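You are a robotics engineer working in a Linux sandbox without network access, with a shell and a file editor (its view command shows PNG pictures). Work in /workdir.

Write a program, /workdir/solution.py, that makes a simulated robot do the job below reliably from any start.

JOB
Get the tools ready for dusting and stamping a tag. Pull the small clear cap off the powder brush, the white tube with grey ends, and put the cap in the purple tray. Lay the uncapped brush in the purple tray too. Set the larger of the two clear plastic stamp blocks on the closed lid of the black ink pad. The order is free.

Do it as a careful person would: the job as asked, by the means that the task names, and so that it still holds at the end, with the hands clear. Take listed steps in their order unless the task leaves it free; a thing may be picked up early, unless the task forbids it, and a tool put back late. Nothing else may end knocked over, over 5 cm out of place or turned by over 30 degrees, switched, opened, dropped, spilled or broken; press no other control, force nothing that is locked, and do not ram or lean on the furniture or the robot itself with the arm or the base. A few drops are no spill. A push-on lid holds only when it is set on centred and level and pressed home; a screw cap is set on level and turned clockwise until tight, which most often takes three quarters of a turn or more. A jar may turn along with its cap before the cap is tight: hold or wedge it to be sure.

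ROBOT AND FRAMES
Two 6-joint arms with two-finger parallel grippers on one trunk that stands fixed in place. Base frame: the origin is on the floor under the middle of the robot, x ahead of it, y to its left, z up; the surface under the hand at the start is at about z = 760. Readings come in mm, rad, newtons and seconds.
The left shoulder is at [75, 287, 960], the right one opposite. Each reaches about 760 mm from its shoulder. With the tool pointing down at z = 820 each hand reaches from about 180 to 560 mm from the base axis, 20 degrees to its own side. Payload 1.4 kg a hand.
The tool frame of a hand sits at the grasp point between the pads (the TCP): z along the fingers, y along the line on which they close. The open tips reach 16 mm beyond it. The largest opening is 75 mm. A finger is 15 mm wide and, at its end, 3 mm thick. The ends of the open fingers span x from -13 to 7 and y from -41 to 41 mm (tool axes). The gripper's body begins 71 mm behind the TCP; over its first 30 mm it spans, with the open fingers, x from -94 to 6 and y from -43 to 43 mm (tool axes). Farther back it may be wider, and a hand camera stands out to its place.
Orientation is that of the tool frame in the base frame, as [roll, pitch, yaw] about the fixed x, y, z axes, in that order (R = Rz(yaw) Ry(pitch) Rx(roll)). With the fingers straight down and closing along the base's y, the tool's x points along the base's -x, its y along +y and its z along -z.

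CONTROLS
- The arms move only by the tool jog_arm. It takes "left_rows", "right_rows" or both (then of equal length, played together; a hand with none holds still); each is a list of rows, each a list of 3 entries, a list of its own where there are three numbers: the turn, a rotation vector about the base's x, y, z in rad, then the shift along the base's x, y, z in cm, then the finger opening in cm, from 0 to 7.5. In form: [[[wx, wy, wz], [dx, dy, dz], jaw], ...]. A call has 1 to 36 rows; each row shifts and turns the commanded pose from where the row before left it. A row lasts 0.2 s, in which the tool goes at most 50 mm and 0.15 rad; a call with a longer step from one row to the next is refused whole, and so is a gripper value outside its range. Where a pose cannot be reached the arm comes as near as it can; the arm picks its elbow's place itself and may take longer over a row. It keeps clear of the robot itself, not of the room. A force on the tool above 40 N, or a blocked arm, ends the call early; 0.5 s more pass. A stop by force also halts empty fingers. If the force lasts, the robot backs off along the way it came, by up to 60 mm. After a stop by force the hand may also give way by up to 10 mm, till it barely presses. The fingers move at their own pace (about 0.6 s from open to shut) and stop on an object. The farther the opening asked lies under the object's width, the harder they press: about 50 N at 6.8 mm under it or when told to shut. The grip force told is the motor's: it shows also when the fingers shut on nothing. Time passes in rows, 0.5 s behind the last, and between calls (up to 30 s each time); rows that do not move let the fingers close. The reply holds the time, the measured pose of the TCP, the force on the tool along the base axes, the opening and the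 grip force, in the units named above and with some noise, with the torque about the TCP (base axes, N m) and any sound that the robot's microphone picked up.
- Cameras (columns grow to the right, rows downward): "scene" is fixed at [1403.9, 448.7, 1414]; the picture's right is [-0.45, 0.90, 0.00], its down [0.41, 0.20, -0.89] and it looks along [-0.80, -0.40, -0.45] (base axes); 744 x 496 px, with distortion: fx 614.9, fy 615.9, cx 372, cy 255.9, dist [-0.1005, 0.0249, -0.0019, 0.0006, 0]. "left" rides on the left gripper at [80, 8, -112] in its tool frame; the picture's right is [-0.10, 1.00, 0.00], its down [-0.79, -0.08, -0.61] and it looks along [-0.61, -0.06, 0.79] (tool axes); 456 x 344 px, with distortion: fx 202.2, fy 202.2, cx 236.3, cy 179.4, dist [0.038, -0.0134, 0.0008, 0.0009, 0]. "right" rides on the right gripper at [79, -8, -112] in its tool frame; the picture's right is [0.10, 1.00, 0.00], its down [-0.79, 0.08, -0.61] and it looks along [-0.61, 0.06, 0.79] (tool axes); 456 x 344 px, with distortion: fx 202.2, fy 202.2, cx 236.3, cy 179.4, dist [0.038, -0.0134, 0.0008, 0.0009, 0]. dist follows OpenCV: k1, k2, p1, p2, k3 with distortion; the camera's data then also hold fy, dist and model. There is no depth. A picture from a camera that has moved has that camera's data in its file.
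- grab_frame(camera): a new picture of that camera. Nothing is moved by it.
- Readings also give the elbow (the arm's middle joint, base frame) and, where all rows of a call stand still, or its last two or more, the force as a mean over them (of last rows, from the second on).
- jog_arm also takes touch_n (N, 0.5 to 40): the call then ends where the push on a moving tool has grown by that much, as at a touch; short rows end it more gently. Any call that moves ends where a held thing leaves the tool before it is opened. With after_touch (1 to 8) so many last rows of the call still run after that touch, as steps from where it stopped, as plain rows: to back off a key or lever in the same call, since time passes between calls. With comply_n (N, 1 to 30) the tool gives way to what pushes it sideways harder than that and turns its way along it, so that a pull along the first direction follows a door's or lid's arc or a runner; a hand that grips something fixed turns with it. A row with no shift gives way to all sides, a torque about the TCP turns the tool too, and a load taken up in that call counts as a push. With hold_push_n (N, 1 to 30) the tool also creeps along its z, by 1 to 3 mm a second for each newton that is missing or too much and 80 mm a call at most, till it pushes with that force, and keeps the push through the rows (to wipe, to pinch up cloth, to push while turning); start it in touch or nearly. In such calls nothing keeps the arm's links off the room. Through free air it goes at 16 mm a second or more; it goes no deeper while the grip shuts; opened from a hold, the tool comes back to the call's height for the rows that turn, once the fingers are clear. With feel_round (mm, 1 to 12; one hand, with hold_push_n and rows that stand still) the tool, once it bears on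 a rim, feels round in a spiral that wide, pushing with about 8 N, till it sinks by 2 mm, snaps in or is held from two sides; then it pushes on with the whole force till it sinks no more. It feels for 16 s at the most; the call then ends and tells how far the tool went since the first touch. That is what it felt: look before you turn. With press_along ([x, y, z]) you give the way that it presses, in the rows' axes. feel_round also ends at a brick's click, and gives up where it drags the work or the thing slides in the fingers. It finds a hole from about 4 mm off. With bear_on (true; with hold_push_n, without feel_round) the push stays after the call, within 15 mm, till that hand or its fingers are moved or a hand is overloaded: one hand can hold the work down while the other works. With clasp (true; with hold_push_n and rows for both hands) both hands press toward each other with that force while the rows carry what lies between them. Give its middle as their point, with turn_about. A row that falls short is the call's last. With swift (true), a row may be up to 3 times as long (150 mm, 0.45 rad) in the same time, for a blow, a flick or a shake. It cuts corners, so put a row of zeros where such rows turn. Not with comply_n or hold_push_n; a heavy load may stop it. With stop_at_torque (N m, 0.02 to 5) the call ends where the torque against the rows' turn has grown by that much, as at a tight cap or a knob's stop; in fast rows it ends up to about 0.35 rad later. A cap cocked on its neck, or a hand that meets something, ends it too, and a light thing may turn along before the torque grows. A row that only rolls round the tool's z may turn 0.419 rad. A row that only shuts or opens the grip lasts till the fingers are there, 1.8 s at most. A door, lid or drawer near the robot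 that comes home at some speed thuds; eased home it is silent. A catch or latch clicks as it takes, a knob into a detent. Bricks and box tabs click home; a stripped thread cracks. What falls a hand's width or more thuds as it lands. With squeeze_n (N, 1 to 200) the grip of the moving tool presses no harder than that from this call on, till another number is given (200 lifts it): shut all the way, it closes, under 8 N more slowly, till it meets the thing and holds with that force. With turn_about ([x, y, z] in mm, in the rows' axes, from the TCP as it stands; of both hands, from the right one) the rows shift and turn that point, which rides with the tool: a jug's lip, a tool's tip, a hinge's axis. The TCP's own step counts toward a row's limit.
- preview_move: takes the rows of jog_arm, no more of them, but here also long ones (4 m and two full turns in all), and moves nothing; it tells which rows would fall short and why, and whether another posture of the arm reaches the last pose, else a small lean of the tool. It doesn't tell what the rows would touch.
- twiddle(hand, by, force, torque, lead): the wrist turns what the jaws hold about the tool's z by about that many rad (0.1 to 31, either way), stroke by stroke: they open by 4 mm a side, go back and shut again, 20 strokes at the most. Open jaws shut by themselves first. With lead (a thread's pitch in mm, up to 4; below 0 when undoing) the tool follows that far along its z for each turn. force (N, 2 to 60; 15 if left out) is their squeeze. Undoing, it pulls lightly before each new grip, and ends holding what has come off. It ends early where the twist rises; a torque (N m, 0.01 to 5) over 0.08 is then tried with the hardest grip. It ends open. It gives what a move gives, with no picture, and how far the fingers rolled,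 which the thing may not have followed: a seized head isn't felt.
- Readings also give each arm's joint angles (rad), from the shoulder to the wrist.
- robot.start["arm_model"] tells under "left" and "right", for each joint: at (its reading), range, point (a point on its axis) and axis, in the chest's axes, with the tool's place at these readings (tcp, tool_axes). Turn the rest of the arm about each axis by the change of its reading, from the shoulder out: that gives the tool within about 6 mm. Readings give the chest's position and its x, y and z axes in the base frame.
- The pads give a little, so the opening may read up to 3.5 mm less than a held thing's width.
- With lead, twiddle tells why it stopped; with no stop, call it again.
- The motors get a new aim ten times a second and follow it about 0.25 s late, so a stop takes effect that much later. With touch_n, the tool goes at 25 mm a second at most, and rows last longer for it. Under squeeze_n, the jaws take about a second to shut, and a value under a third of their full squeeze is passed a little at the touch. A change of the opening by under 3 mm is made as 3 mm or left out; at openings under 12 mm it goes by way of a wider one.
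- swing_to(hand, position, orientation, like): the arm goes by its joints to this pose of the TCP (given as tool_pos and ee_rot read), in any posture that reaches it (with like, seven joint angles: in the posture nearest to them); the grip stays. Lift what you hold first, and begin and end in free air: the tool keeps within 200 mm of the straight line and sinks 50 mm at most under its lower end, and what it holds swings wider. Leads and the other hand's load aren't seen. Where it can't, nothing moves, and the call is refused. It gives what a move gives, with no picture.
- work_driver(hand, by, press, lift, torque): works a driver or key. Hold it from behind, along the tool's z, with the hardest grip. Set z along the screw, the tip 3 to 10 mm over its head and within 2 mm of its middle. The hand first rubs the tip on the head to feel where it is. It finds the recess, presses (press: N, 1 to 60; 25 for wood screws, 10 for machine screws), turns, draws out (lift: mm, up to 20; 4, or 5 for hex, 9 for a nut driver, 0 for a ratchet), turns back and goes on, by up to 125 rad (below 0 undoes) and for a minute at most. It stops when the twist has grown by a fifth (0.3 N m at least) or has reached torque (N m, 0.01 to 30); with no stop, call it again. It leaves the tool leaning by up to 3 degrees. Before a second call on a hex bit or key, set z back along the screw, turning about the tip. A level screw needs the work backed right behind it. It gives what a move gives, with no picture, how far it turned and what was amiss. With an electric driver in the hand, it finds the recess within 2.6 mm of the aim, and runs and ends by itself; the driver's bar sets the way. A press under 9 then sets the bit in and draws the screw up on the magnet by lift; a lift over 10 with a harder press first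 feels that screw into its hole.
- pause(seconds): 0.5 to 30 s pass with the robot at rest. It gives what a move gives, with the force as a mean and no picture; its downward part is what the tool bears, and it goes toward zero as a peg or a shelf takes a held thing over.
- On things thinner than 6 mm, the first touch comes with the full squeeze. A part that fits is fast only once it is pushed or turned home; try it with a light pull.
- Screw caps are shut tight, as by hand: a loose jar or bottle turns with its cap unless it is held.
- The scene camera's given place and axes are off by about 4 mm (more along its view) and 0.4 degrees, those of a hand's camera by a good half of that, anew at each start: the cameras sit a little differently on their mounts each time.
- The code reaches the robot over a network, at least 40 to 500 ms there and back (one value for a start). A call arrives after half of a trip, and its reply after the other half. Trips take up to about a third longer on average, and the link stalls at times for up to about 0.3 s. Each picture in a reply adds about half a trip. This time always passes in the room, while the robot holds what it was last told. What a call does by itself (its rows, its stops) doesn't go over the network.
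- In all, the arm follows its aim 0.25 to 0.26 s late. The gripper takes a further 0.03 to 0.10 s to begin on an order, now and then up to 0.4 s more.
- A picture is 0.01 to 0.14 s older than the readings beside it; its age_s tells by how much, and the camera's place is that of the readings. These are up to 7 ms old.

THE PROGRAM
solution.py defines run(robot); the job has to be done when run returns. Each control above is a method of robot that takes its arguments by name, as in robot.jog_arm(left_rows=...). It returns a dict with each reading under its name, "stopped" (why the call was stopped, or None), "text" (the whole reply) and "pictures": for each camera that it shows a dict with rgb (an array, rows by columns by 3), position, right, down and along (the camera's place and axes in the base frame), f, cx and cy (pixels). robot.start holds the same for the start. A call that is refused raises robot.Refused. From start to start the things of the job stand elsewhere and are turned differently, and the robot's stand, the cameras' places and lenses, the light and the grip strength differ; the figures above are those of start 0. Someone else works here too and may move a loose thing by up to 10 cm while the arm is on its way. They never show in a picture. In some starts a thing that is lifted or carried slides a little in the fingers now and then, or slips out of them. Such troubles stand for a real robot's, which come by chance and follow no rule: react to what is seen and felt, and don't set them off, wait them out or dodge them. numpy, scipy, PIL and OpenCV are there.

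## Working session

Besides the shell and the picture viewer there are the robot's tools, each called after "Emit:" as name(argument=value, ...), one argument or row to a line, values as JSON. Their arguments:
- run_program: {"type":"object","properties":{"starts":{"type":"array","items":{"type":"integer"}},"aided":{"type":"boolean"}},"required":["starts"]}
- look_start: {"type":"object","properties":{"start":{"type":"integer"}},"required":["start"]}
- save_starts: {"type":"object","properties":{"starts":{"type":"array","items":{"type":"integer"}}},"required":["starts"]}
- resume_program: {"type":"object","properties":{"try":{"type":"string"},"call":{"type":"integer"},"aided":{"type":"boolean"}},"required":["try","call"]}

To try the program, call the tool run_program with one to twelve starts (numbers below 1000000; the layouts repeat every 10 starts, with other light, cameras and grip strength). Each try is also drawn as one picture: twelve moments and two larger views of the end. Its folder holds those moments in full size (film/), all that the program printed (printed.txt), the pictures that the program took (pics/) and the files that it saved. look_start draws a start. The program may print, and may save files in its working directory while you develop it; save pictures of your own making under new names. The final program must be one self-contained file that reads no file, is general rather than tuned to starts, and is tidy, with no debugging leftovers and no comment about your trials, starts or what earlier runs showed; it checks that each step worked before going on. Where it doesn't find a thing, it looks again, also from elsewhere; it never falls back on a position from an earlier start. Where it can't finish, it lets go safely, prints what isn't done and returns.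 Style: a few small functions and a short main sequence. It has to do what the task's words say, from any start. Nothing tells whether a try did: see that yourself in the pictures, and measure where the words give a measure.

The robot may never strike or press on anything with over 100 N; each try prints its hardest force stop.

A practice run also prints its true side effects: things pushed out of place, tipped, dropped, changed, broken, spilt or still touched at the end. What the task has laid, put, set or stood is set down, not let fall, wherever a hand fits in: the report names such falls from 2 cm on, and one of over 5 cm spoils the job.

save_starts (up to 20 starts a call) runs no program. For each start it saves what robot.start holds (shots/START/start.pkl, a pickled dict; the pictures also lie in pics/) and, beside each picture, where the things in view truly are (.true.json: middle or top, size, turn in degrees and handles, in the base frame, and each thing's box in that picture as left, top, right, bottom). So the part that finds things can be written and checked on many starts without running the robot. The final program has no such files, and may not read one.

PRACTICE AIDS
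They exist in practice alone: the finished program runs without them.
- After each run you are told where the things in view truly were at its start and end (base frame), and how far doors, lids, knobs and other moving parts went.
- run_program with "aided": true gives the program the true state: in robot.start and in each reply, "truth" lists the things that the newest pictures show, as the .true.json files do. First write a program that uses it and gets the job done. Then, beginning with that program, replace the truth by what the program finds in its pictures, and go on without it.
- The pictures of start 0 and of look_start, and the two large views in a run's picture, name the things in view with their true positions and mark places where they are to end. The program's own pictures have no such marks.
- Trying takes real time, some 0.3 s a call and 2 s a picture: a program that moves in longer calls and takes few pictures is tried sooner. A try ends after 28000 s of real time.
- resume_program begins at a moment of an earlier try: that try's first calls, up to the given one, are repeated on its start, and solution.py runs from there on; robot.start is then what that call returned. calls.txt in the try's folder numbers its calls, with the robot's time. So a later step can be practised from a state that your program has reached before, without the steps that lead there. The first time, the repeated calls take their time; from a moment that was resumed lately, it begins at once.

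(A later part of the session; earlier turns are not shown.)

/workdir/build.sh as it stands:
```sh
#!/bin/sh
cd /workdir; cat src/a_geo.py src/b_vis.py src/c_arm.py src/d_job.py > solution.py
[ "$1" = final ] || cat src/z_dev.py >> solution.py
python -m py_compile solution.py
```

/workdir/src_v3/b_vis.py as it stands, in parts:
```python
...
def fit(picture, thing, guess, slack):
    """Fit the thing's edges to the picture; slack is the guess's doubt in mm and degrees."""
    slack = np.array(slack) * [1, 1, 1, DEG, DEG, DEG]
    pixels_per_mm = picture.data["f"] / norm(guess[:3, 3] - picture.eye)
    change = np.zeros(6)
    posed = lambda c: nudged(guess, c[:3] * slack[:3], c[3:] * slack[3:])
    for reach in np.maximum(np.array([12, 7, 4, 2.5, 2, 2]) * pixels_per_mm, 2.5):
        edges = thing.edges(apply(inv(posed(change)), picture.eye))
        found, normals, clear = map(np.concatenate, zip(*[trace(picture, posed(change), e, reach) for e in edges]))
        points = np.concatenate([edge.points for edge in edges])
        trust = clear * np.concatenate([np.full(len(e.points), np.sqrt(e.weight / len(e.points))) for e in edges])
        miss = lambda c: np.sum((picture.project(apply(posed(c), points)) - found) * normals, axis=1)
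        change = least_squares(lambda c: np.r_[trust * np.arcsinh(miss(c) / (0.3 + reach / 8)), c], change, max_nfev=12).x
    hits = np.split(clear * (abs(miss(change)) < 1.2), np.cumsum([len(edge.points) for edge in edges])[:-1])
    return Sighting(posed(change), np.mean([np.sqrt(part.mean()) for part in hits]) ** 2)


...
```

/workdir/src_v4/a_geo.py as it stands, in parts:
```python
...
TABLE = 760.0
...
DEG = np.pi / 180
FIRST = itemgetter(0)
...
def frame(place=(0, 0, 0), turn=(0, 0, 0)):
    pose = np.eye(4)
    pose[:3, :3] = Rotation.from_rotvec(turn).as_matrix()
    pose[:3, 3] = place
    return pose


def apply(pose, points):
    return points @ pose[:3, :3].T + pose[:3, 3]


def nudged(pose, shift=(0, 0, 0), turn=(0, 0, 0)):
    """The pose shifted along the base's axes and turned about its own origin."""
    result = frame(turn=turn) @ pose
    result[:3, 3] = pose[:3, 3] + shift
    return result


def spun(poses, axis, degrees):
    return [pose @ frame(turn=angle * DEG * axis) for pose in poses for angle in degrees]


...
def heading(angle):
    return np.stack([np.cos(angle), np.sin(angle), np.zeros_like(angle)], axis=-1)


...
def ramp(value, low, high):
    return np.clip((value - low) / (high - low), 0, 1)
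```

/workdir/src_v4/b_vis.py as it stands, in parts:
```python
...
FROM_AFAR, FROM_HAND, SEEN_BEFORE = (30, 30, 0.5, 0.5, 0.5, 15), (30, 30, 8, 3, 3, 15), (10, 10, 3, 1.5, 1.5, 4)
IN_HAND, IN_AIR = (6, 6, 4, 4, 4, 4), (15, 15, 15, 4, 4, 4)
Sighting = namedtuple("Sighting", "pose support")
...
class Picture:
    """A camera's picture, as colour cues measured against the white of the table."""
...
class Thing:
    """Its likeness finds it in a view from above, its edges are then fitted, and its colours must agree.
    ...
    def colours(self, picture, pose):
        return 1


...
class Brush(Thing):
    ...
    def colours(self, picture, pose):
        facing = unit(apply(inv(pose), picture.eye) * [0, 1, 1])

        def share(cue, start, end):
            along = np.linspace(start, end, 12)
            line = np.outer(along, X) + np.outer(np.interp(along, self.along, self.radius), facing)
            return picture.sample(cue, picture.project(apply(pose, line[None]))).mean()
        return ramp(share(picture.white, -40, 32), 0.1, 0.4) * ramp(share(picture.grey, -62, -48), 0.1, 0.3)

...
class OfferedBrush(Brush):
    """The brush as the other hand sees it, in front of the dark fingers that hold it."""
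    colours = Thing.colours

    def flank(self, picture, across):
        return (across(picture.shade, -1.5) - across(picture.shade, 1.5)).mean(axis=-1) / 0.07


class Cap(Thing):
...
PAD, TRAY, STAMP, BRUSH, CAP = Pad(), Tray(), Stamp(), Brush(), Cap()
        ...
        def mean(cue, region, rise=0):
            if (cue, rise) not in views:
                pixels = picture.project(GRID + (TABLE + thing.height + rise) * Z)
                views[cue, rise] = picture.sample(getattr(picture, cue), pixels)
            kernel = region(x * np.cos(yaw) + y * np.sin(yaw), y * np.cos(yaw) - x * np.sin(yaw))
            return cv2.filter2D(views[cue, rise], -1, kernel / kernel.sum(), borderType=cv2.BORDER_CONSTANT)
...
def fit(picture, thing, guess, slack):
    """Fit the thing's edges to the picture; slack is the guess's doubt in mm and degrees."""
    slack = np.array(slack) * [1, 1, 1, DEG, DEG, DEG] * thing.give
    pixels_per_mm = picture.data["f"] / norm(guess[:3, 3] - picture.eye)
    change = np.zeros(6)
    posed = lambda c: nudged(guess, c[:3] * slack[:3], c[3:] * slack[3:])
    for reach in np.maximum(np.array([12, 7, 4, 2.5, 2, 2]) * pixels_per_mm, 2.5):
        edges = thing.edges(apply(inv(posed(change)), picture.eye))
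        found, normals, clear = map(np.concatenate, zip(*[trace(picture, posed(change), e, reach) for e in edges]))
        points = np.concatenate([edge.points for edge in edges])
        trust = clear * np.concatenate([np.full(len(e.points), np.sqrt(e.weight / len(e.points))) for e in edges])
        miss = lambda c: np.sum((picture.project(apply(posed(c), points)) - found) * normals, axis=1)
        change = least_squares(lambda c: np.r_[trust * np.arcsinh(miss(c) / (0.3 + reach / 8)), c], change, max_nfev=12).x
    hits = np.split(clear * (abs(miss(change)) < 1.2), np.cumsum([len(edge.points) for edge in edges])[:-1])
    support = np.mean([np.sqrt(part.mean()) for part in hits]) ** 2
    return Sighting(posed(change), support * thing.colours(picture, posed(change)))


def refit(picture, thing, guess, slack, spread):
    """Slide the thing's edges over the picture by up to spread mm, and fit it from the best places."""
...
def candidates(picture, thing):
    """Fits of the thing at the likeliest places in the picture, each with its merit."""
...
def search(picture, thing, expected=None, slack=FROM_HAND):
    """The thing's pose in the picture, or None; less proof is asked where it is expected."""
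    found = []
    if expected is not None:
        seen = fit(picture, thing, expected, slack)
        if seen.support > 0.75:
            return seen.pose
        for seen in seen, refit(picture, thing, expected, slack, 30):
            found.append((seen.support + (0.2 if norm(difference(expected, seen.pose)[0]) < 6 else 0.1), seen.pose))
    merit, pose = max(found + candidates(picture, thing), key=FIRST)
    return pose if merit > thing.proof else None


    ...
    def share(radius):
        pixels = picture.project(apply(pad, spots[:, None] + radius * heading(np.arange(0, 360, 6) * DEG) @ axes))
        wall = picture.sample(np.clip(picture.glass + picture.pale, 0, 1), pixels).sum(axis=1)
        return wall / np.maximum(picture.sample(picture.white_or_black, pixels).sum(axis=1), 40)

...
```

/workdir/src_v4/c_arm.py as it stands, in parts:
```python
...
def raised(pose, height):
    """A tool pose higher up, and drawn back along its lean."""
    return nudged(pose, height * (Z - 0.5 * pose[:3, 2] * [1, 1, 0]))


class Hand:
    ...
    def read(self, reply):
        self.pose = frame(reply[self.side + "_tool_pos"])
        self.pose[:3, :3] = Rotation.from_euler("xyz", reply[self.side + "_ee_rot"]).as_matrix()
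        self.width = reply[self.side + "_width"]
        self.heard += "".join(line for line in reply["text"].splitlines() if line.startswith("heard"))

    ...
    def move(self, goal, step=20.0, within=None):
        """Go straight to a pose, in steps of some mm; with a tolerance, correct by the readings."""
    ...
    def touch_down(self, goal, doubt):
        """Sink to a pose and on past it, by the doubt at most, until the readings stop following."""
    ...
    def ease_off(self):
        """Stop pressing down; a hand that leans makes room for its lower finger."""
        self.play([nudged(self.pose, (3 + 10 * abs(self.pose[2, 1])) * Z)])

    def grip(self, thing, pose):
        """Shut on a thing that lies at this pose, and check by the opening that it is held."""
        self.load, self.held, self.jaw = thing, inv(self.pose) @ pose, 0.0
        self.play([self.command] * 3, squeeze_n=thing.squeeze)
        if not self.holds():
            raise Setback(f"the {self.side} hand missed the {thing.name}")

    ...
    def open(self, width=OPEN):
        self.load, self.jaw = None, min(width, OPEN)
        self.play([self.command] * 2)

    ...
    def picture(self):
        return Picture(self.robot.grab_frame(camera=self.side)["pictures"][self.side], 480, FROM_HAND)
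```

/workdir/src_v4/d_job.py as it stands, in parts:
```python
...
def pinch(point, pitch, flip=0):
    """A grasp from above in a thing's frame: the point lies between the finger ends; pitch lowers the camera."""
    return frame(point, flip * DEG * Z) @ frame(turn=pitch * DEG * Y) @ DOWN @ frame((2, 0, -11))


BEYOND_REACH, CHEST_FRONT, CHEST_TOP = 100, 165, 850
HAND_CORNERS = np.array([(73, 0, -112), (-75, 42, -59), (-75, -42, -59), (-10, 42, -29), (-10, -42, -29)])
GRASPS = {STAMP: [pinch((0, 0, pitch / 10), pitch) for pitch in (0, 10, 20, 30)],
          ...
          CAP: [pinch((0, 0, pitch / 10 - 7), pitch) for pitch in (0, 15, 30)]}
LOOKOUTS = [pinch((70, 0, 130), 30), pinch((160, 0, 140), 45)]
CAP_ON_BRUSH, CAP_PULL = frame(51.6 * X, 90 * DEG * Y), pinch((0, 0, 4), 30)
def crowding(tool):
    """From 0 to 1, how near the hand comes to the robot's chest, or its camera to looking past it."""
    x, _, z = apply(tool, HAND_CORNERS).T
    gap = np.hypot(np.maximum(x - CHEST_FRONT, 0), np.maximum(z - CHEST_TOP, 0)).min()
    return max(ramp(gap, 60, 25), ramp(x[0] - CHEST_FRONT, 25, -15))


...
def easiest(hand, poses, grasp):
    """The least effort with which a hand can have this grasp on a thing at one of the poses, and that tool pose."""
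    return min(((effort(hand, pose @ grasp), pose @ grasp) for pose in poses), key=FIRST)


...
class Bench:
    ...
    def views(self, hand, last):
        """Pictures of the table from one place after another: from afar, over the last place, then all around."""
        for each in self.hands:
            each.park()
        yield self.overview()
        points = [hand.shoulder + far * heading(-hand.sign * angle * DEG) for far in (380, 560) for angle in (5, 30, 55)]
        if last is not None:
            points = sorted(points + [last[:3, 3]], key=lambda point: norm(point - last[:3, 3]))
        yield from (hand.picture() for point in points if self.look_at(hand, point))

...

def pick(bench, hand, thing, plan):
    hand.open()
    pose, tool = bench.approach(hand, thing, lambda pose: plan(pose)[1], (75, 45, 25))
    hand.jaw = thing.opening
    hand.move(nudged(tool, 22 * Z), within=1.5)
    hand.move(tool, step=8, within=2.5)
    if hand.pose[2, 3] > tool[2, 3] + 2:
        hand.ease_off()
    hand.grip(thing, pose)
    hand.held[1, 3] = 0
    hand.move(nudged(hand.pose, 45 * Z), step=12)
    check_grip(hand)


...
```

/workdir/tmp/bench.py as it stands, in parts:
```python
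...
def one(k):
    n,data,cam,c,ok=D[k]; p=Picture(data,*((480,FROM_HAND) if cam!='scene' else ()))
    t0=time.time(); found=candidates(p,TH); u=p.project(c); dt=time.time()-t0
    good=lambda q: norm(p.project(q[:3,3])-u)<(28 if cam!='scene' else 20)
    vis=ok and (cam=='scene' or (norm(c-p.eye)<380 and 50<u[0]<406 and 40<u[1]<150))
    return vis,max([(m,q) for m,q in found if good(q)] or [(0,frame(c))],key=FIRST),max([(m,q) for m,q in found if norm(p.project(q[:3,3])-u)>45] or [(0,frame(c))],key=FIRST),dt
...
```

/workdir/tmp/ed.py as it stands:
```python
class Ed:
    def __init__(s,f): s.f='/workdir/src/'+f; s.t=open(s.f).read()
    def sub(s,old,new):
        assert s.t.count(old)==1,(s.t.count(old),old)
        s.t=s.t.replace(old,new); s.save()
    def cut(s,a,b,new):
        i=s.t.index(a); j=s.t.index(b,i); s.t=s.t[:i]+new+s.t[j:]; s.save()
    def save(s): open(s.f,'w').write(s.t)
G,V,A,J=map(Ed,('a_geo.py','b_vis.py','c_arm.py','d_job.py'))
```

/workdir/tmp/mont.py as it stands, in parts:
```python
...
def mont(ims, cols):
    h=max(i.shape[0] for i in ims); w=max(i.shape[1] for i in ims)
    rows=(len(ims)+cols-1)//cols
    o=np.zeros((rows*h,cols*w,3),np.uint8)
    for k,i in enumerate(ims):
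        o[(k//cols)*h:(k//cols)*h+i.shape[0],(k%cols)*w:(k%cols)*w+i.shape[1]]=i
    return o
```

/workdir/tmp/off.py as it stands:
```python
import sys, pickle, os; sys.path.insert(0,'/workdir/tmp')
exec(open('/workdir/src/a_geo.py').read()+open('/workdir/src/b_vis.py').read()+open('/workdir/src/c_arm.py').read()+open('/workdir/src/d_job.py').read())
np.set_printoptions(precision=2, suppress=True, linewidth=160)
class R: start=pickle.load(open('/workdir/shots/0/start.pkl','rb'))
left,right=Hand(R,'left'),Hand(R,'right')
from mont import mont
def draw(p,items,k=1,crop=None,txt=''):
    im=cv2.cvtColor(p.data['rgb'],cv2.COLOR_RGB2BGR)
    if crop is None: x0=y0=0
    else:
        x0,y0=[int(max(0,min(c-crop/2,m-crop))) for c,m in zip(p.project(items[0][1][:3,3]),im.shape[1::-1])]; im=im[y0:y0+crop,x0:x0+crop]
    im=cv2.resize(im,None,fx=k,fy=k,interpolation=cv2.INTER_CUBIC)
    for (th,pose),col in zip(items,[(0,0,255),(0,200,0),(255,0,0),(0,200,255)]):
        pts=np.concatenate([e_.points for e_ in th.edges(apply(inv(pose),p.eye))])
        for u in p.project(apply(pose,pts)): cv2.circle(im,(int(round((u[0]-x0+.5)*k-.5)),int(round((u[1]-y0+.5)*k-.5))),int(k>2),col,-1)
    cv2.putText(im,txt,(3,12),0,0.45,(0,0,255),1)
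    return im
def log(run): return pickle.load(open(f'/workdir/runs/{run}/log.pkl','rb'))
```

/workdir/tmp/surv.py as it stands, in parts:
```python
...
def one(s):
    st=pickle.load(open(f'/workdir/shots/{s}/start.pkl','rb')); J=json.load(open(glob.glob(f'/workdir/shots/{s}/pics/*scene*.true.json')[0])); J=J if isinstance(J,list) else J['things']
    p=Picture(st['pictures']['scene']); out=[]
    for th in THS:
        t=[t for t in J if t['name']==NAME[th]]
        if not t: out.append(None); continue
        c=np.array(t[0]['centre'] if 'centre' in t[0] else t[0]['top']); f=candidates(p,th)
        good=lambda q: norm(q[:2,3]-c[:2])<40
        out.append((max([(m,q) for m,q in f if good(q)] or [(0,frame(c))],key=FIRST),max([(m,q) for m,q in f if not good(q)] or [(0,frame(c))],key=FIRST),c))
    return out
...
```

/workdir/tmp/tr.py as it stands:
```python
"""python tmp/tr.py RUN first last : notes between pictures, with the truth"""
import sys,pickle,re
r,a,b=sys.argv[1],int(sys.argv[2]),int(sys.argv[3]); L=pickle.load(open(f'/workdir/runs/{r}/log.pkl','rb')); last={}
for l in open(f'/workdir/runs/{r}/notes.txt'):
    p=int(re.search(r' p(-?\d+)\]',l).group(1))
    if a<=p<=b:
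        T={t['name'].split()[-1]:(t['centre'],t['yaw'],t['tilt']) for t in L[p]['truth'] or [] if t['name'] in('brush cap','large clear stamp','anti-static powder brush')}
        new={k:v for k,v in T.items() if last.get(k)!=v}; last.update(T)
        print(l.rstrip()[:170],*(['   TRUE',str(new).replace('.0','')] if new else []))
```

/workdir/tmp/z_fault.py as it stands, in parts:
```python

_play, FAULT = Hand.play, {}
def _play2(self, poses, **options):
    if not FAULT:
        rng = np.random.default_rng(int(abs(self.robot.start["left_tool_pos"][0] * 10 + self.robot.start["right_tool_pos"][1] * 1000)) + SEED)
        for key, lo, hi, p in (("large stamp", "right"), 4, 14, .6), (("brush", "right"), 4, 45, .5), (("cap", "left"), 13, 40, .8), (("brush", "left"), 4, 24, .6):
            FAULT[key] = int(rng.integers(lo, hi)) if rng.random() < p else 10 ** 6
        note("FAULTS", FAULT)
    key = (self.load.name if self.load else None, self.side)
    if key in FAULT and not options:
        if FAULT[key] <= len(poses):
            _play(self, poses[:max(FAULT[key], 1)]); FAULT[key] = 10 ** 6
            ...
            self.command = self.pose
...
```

View /workdir/tmp/m0.png

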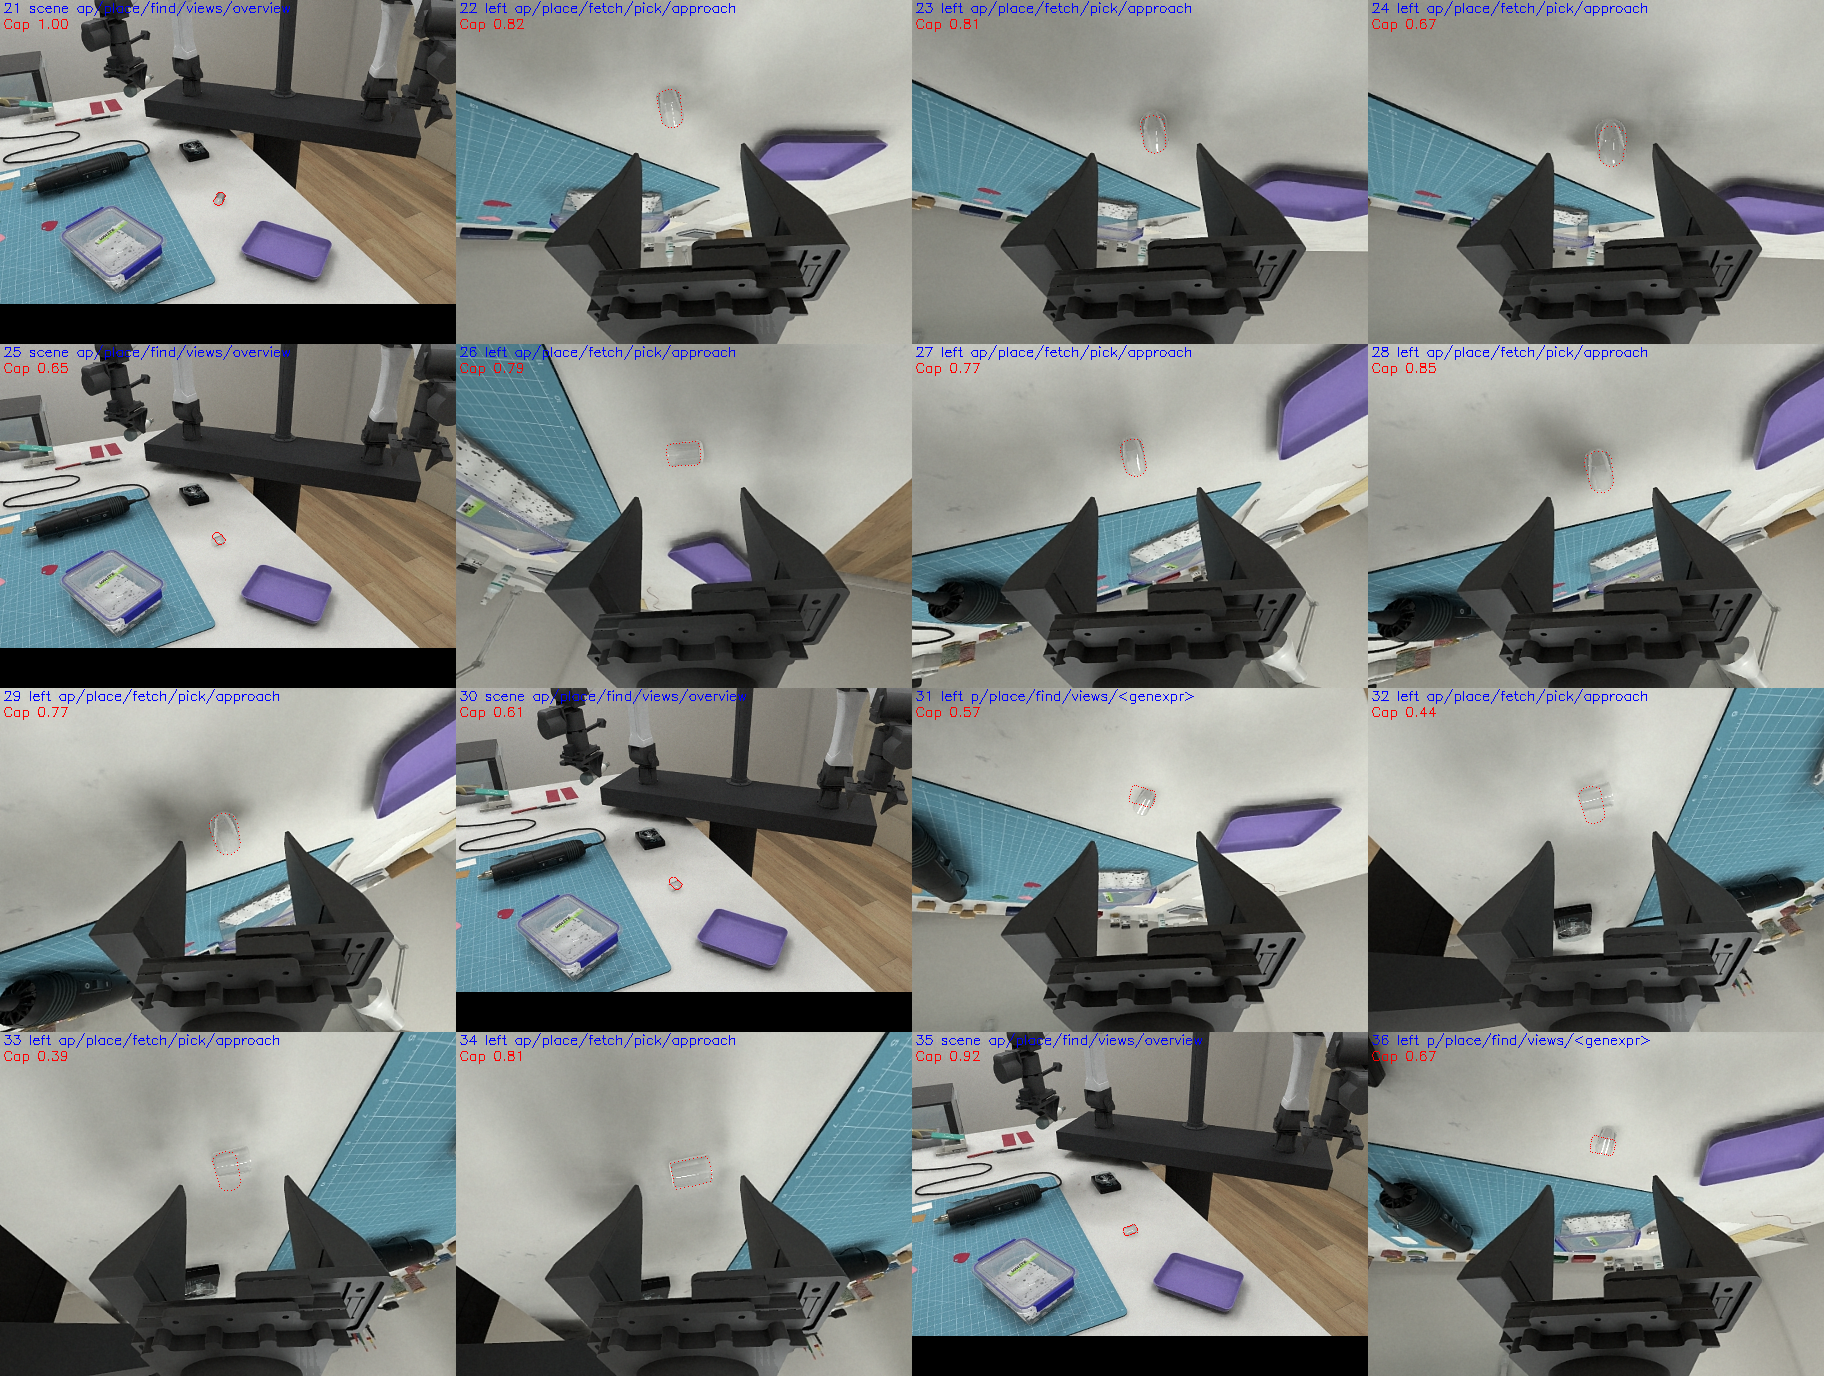

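```bash
cd /workdir && cat > tmp/col.py <<'EOF'
exec(open('/workdir/tmp/off.py').read())
ims=[]
for run,i in [('023_start34',27),('023_start34',42),('023_start40',15),('023_start40',44),('023_start43',18),('023_start43',38),('023_start43',42),('023_start44',37),('023_start23',56),('023_start44',25),('023_start34',11),('023_start34',12)]:
    e=log(run)[i]; p=Picture(e['data'],480,FROM_HAND)
    n,exp,r,s=e['result'][-1]
    th=globals()[n]()
    if n=='Brush':
        class B(Brush): colours=Thing.colours
        seen=refit(p,B(),exp,IN_HAND,16); c=BRUSH.colours(p,seen.pose)
        ims.append(draw(p,[(BRUSH,seen.pose)],1,None,f'{run[-2:]}.{i} {seen.support:.2f} col {c:.2f}'))
    else: ims.append(draw(p,[(th,r)],1,None,f'{run[-2:]}.{i} {s:.2f}'))
cv2.imwrite('tmp/m0.png',mont(ims,4))
EOF
OMP_NUM_THREADS=1 python tmp/col.py; python tmp/tr.py 023_start43 39 45 | cut -c1-200;  python tmp/tr.py 023_start34 3 15 | cut -c1-200
```

```text
[246 t373 p39] search left tray [533. 169. 776.] 0.63 [ 0.4 -1.   2.1]    TRUE {'brush': ([514, 165, 837], 76, 93), 'stamp': ([283, -191, 784], -103, 0), 'cap': ([485, 213, 774], -96, 90)}
[251 t382 p39] INJECT ('brush', 'left') [529. 156. 827.] stow_brush/place/approach/move
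[251 t382 p39] SETBACK injected slip stow_brush/place/approach/move/_play2
[257 t391 p40] search scene brush [535. 160. 776.] 0.78    TRUE {'brush': ([529, 165, 779], 77, 95), 'cap': ([488, 212, 774], -95, 90)}
[259 t398 p41] search left brush [538. 168. 780.] 0.98
[261 t402 p42] search left tray [536. 170. 780.] 0.90 [2.5 0.9 5.5]
[261 t402 p42] search left brush None 0.00
[261 t402 p42] SETBACK the brush is not where it was stow_brush/place/lies_well/lies_well/see/miss
[263 t409 p43] search scene brush [535. 160. 776.] 0.80
[265 t416 p44] search left brush [535. 168. 780.] 0.97
[267 t419 p45] search left tray [537. 170. 778.] 0.88 [ 1.2 -0.   4.3]
[267 t419 p45] search left brush [536. 168. 780.] 0.54 [1.  0.5 4.2]
[267 t419 p45] LIES brush True [[-60.0, -4.0, 2.0], [50.0, 7.0, 2.0]]
[10 t27 p3] search right large stamp [386. 102. 774.] 0.83 [-0.1 -0.6 -0.7]    TRUE {'brush': ([542, -66, 776], -143, 93), 'stamp': ([392, 82, 766], 131, 0), 'cap': ([565, -116, 774], -143, 93)}
[18 t37 p3] pregrip right lag [-3.  -2.3 10.1] strain 0.00 pitch/roll [-22.   4.] in tool [-2.4  1.2 15.2]
[20 t40 p3] grip right large stamp 62.4
[25 t53 p3] INJECT ('large stamp', 'right') [384.  50. 833.] set_stamp/place/approach/travel
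[25 t53 p3] SETBACK injected slip set_stamp/place/approach/travel/_play2
[29 t62 p4] search scene large stamp [388.  43. 766.] 0.81    TRUE {'stamp': ([395, 37, 766], 132, 0)}
[31 t69 p5] search right large stamp [394.  62. 776.] 0.94
[34 t74 p6] search right large stamp [392.  55. 773.] 0.91 [-2.  -7.1  6.9]
[36 t77 p7] search right large stamp None 0.00    TRUE {'stamp': ([349, -21, 766], 132, 0)}
[36 t77 p7] SETBACK the large stamp is not where it was set_stamp/place/fetch/pick/approach/see/miss
[38 t84 p8] search scene large stamp [343. -16. 766.] 0.76
[40 t91 p9] search right ink pad [ 361. -102.  776.] 0.93 [7.9 7.  7.2]
[40 t91 p9] search right ink pad [ 361. -102.  776.] 0.93 [0.  0.  7.1]
[40 t91 p9] atpad [66. 79. -2.] 0.96
[40 t91 p9] LIES large stamp False [[66.0, 79.0, -2.0]]
[43 t100 p10] search right ink pad None 0.00
[43 t100 p10] search right large stamp [345.  -6. 768.] 0.81 [-5.9 -6.7  1.9]
[46 t106 p11] search right ink pad [ 359. -107.  764.] 0.42 [-2.4 -5.2 -5. ]
[46 t106 p11] atpad [61. 81.  4.] 0.86
[49 t111 p12] search right ink pad [ 382. -108.  735.] 0.45 [ 21.   -5.9 -33.2]
[49 t111 p12] atpad None 0.00
[49 t111 p12] search right large stamp [344.  -6. 768.] 0.96 [-1.   0.8  0.3]
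[54 t119 p12] pregrip right lag [-4.4 -4.7 -2.2] strain 0.00 pitch/roll [-4. -1.] in tool [-3.3 -0.7 11.6]
[56 t123 p12] grip right large stamp 60.8
[60 t129 p13] search right ink pad [ 360. -111.  767.] 0.92 [-1.3 -9.7 -1.6]    TRUE {'stamp': ([361, -116, 816], 136, 5)}
[63 t132 p14] search right ink pad [ 360. -111.  768.] 0.77 [-0.5  0.   1.5]    TRUE {'stamp': ([359, -127, 803], 136, 2)}
[72 t143 p14] touch right [(8.3, 2.0), (3.9, 0.5), (3.6, 1.0), (0.9, 2.3), (0.1, 4.9)] lag 14.9 strain 0.00 [-0.2 -1.5  0.1]
[77 t149 p15] search right ink pad [ 364. -109.  767.] 0.97 [ 4.6  2.3 -1.7]    TRUE {'stamp': ([356, -131, 784], 136, 0)}
[77 t149 p15] search right ink pad [ 364. -109.  767.] 0.98 [-0.   0.  -1.8]
[77 t149 p15] atpad [-11.  -4.  16.] 0.70
[77 t149 p15] LIES large stamp True [[-12.0, -4.0, -2.0]]
```

View /workdir/tmp/m0.png

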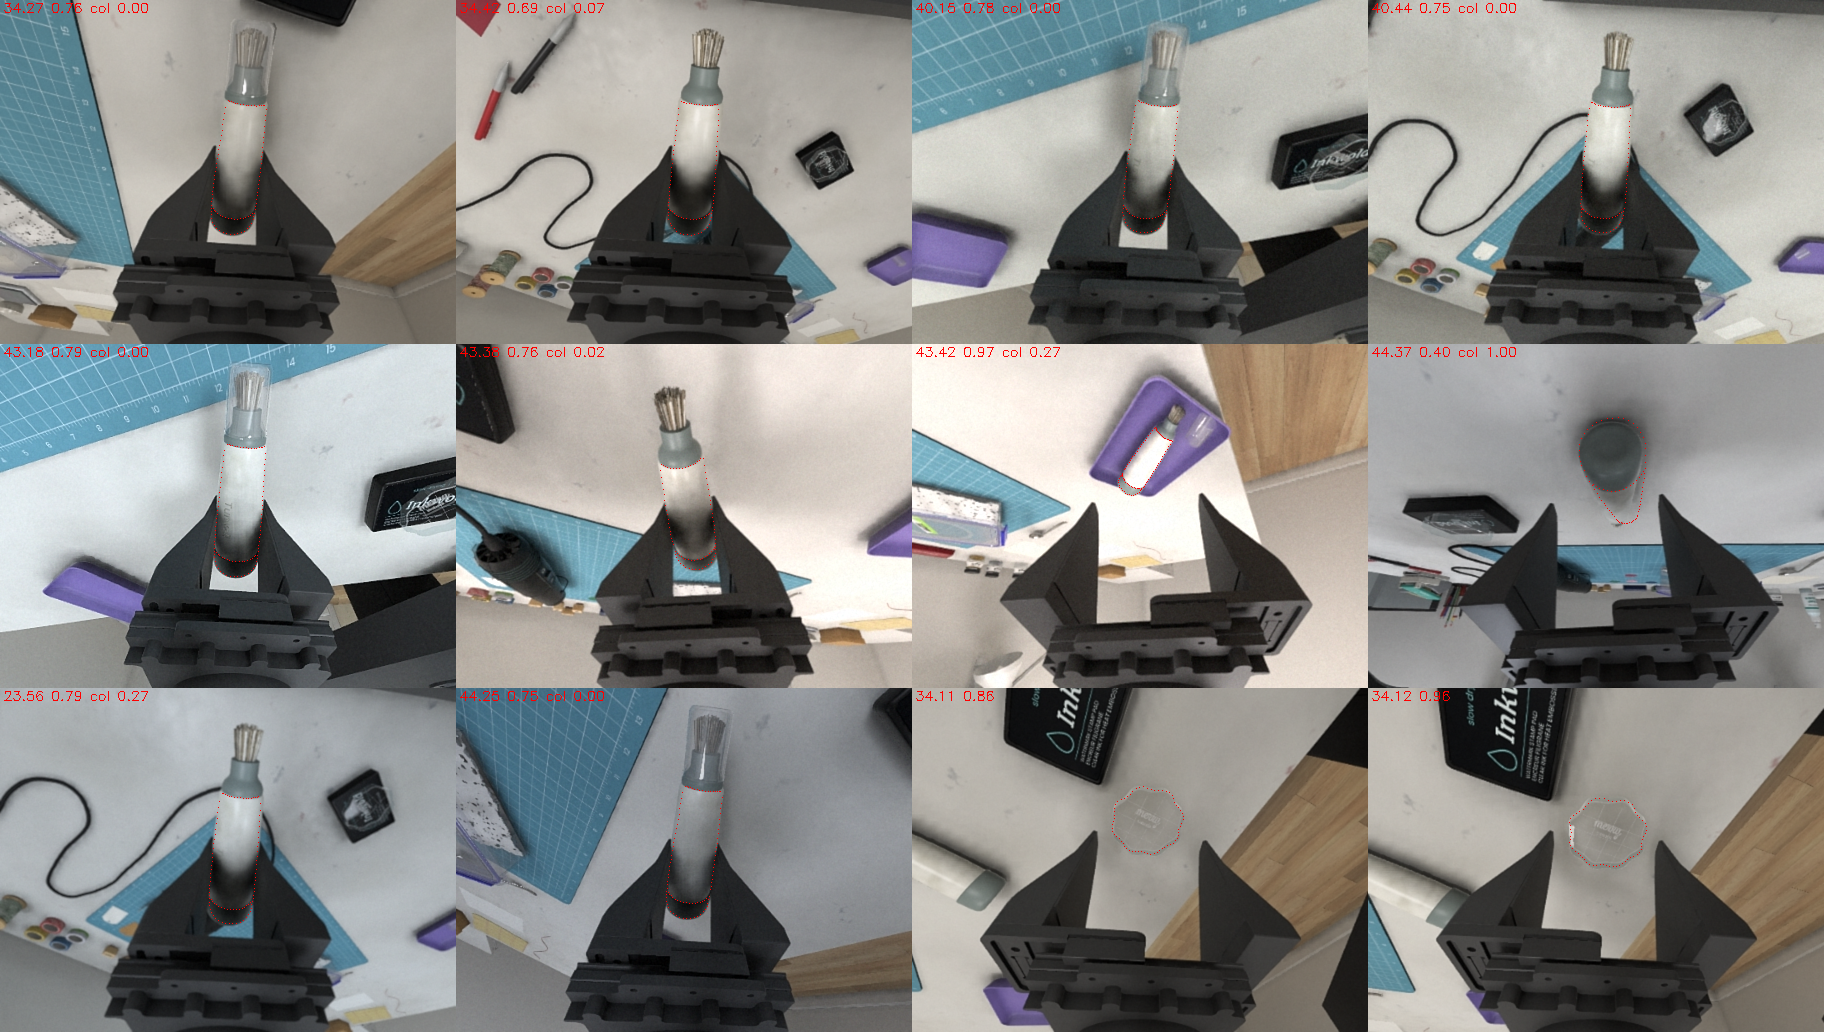

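```bash
cd /workdir && cat > tmp/e1.py <<'EOF'
exec(open('tmp/ed.py').read())
V.sub('''    support = np.mean([np.sqrt(part.mean()) for part in hits]) ** 2
    return Sighting(posed(change), support * thing.colours(picture, posed(change)))''',
'''    return Sighting(posed(change), np.mean([np.sqrt(part.mean()) for part in hits]) ** 2)''')
V.sub('''        return ramp(share(picture.white, -40, 32), 0.1, 0.4) * ramp(share(picture.grey, -62, -48), 0.1, 0.3)''',
'''        white, grey = share(picture.white, -40, 32), share(picture.grey, -62, -48)
        return 0.5 + 0.5 * ramp(white, 0.1, 0.4) * ramp(grey, 0.1, 0.3)''')
V.sub('''fingers that hold it."""
    colours = Thing.colours
''','''fingers that hold it."""
''')
V.sub('''    merit, pose = max(found + candidates(picture, thing), key=FIRST)
''','''    found += candidates(picture, thing)
    merit, pose = max(((merit * thing.colours(picture, pose), pose) for merit, pose in found), key=FIRST)
''')
J.sub('''LOOKOUTS = [pinch((70, 0, 130), 30)''','''LOOKOUTS = [pinch((0, 0, 150), 5), pinch((70, 0, 130), 30)''')
J.sub('''for far in (380, 560) for angle in (5, 30, 55)]''','''for far in (270, 410, 560) for angle in (5, 30, 55)]''')
J.sub('''HAND_CORNERS = np.array([(73, 0, -112), (-75''','''HAND_CAMERA = np.array([73, 0, -112])
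HAND_CORNERS = np.array([HAND_CAMERA, (-75''')
J.sub('''    hand.move(tool, step=8, within=2.5)
    if hand.pose[2, 3] > tool[2, 3] + 2:
        hand.ease_off()
    hand.grip(thing, pose)''','''    if thing is CAP:
        pose = feel_for_cap(hand, tool, pose)
    else:
        hand.move(tool, step=8, within=2.5)
        if hand.pose[2, 3] > tool[2, 3] + 2:
            hand.ease_off()
    hand.grip(thing, pose)''')
J.sub('''def pick(bench, hand, thing, plan):''','''def feel_for_cap(hand, tool, pose):
    """The cap is too faint to show its distance; the table's height tells where it is on the line of sight."""
    hand.touch_down(tool, 12)
    sight = apply(raised(tool, 25), HAND_CAMERA) - pose[:3, 3]
    shift = sight * (hand.pose[2, 3] - tool[2, 3]) / sight[2]
    hand.ease_off()
    hand.move(nudged(tool, shift + 3 * Z), within=2)
    return nudged(pose, shift)


def pick(bench, hand, thing, plan):''')
EOF
python tmp/e1.py
sed -i 's/found=candidates(p,TH);/found=[(m*TH.colours(p,q),q) for m,q in candidates(p,TH)];/' tmp/bench.py; sed -i 's/f=candidates(p,th)/f=[(m*th.colours(p,q),q) for m,q in candidates(p,th)]/' tmp/surv.py
cat > tmp/lk.py <<'EOF'
exec(open('/workdir/tmp/off.py').read())
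rng=np.random.default_rng(0)
for hand in left,right:
    hand.pose=hand.home
    for far in (270,410,560):
        for angle in (5,30,55):
            point=hand.shoulder+far*heading(-hand.sign*angle*DEG)
            ways = spun([frame([*point[:2], TABLE])], Z, rng.uniform(0, 360, 24))
            r=[easiest(hand, ways, view) for view in LOOKOUTS]; k=int(np.argmin([c for c,t in r])); t=r[k][1]
            print(hand.side,point[:2].round(),np.round([c for c,t in r],2),t[:3,3].round(),'cam',apply(t,HAND_CAMERA).round(),'crowd %.2f'%crowding(t))
EOF
python tmp/lk.py; OMP_NUM_THREADS=1 python tmp/surv.py BRUSH
```

```text
left [329. 276.] [  0.05   0.14 102.28] [326. 276. 921.] cam [ 246.  254. 1026.] crowd 0.00
left [294. 165.] [  0.05   0.15 102.28] [292. 167. 921.] cam [ 227.  219. 1026.] crowd 0.00
left [215.  79.] [  0.07   0.16 102.29] [214.  82. 921.] cam [ 189.  160. 1026.] crowd 0.02
left [468. 264.] [1.75 0.14 0.27] [391. 264. 899.] cam [272. 264. 959.] crowd 0.00
left [415.  95.] [1.76 0.14 0.78] [338.  89. 899.] cam [219.  79. 959.] crowd 0.00
left [295. -36.] [1.77 0.15 0.28] [277.  39. 899.] cam [248. 155. 959.] crowd 0.00
left [618. 251.] [102.01   0.14   0.27] [541. 257. 899.] cam [422. 265. 959.] crowd 0.00
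left [545.  20.] [102.01   0.14   0.27] [468.  15. 899.] cam [349.   7. 959.] crowd 0.00
left [ 381. -159.] [102.01   0.14   0.28] [ 320. -111.  899.] cam [226. -38. 959.] crowd 0.00
right [ 329. -276.] [  0.04   0.14 102.28] [ 326. -277.  921.] cam [ 244. -280. 1026.] crowd 0.00
right [ 294. -165.] [  0.05   0.15 102.28] [ 291. -167.  921.] cam [ 226. -216. 1026.] crowd 0.00
right [215. -79.] [  0.07   0.16 102.28] [214. -82. 921.] cam [ 190. -161. 1026.] crowd 0.00
right [ 468. -264.] [1.76 0.14 0.27] [ 392. -253.  899.] cam [ 274. -235.  959.] crowd 0.00
right [415. -95.] [1.76 0.14 0.28] [ 338. -101.  899.] cam [ 219. -110.  959.] crowd 0.00
right [295.  36.] [1.77 0.15 0.28] [270. -37. 899.] cam [ 230. -149.  959.] crowd 0.00
right [ 618. -251.] [102.01   0.14   0.27] [ 541. -261.  899.] cam [ 423. -276.  959.] crowd 0.00
right [545. -20.] [102.01   0.16   0.27] [512. -90. 899.] cam [ 462. -198.  959.] crowd 0.00
right [381. 159.] [102.01   0.14   0.28] [312. 124. 899.] cam [206.  70. 959.] crowd 0.00
brush 40 pos [0.   0.5  0.57 0.6  0.7 ] neg [0.3  0.43 0.46 0.47] err [12.48 21.35 29.49]
   13 0.55 0.42 [ 514. -127.]
   18 0.50 0.22 [488.  -8.]
   24 0.50 0.29 [465. -55.]
   34 0.00 0.39 [753. -19.]
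```

```bash
cd /workdir && ./build.sh && cat tmp/z_fault.py >> solution.py && python -m py_compile solution.py
```

```text
(no output)
```

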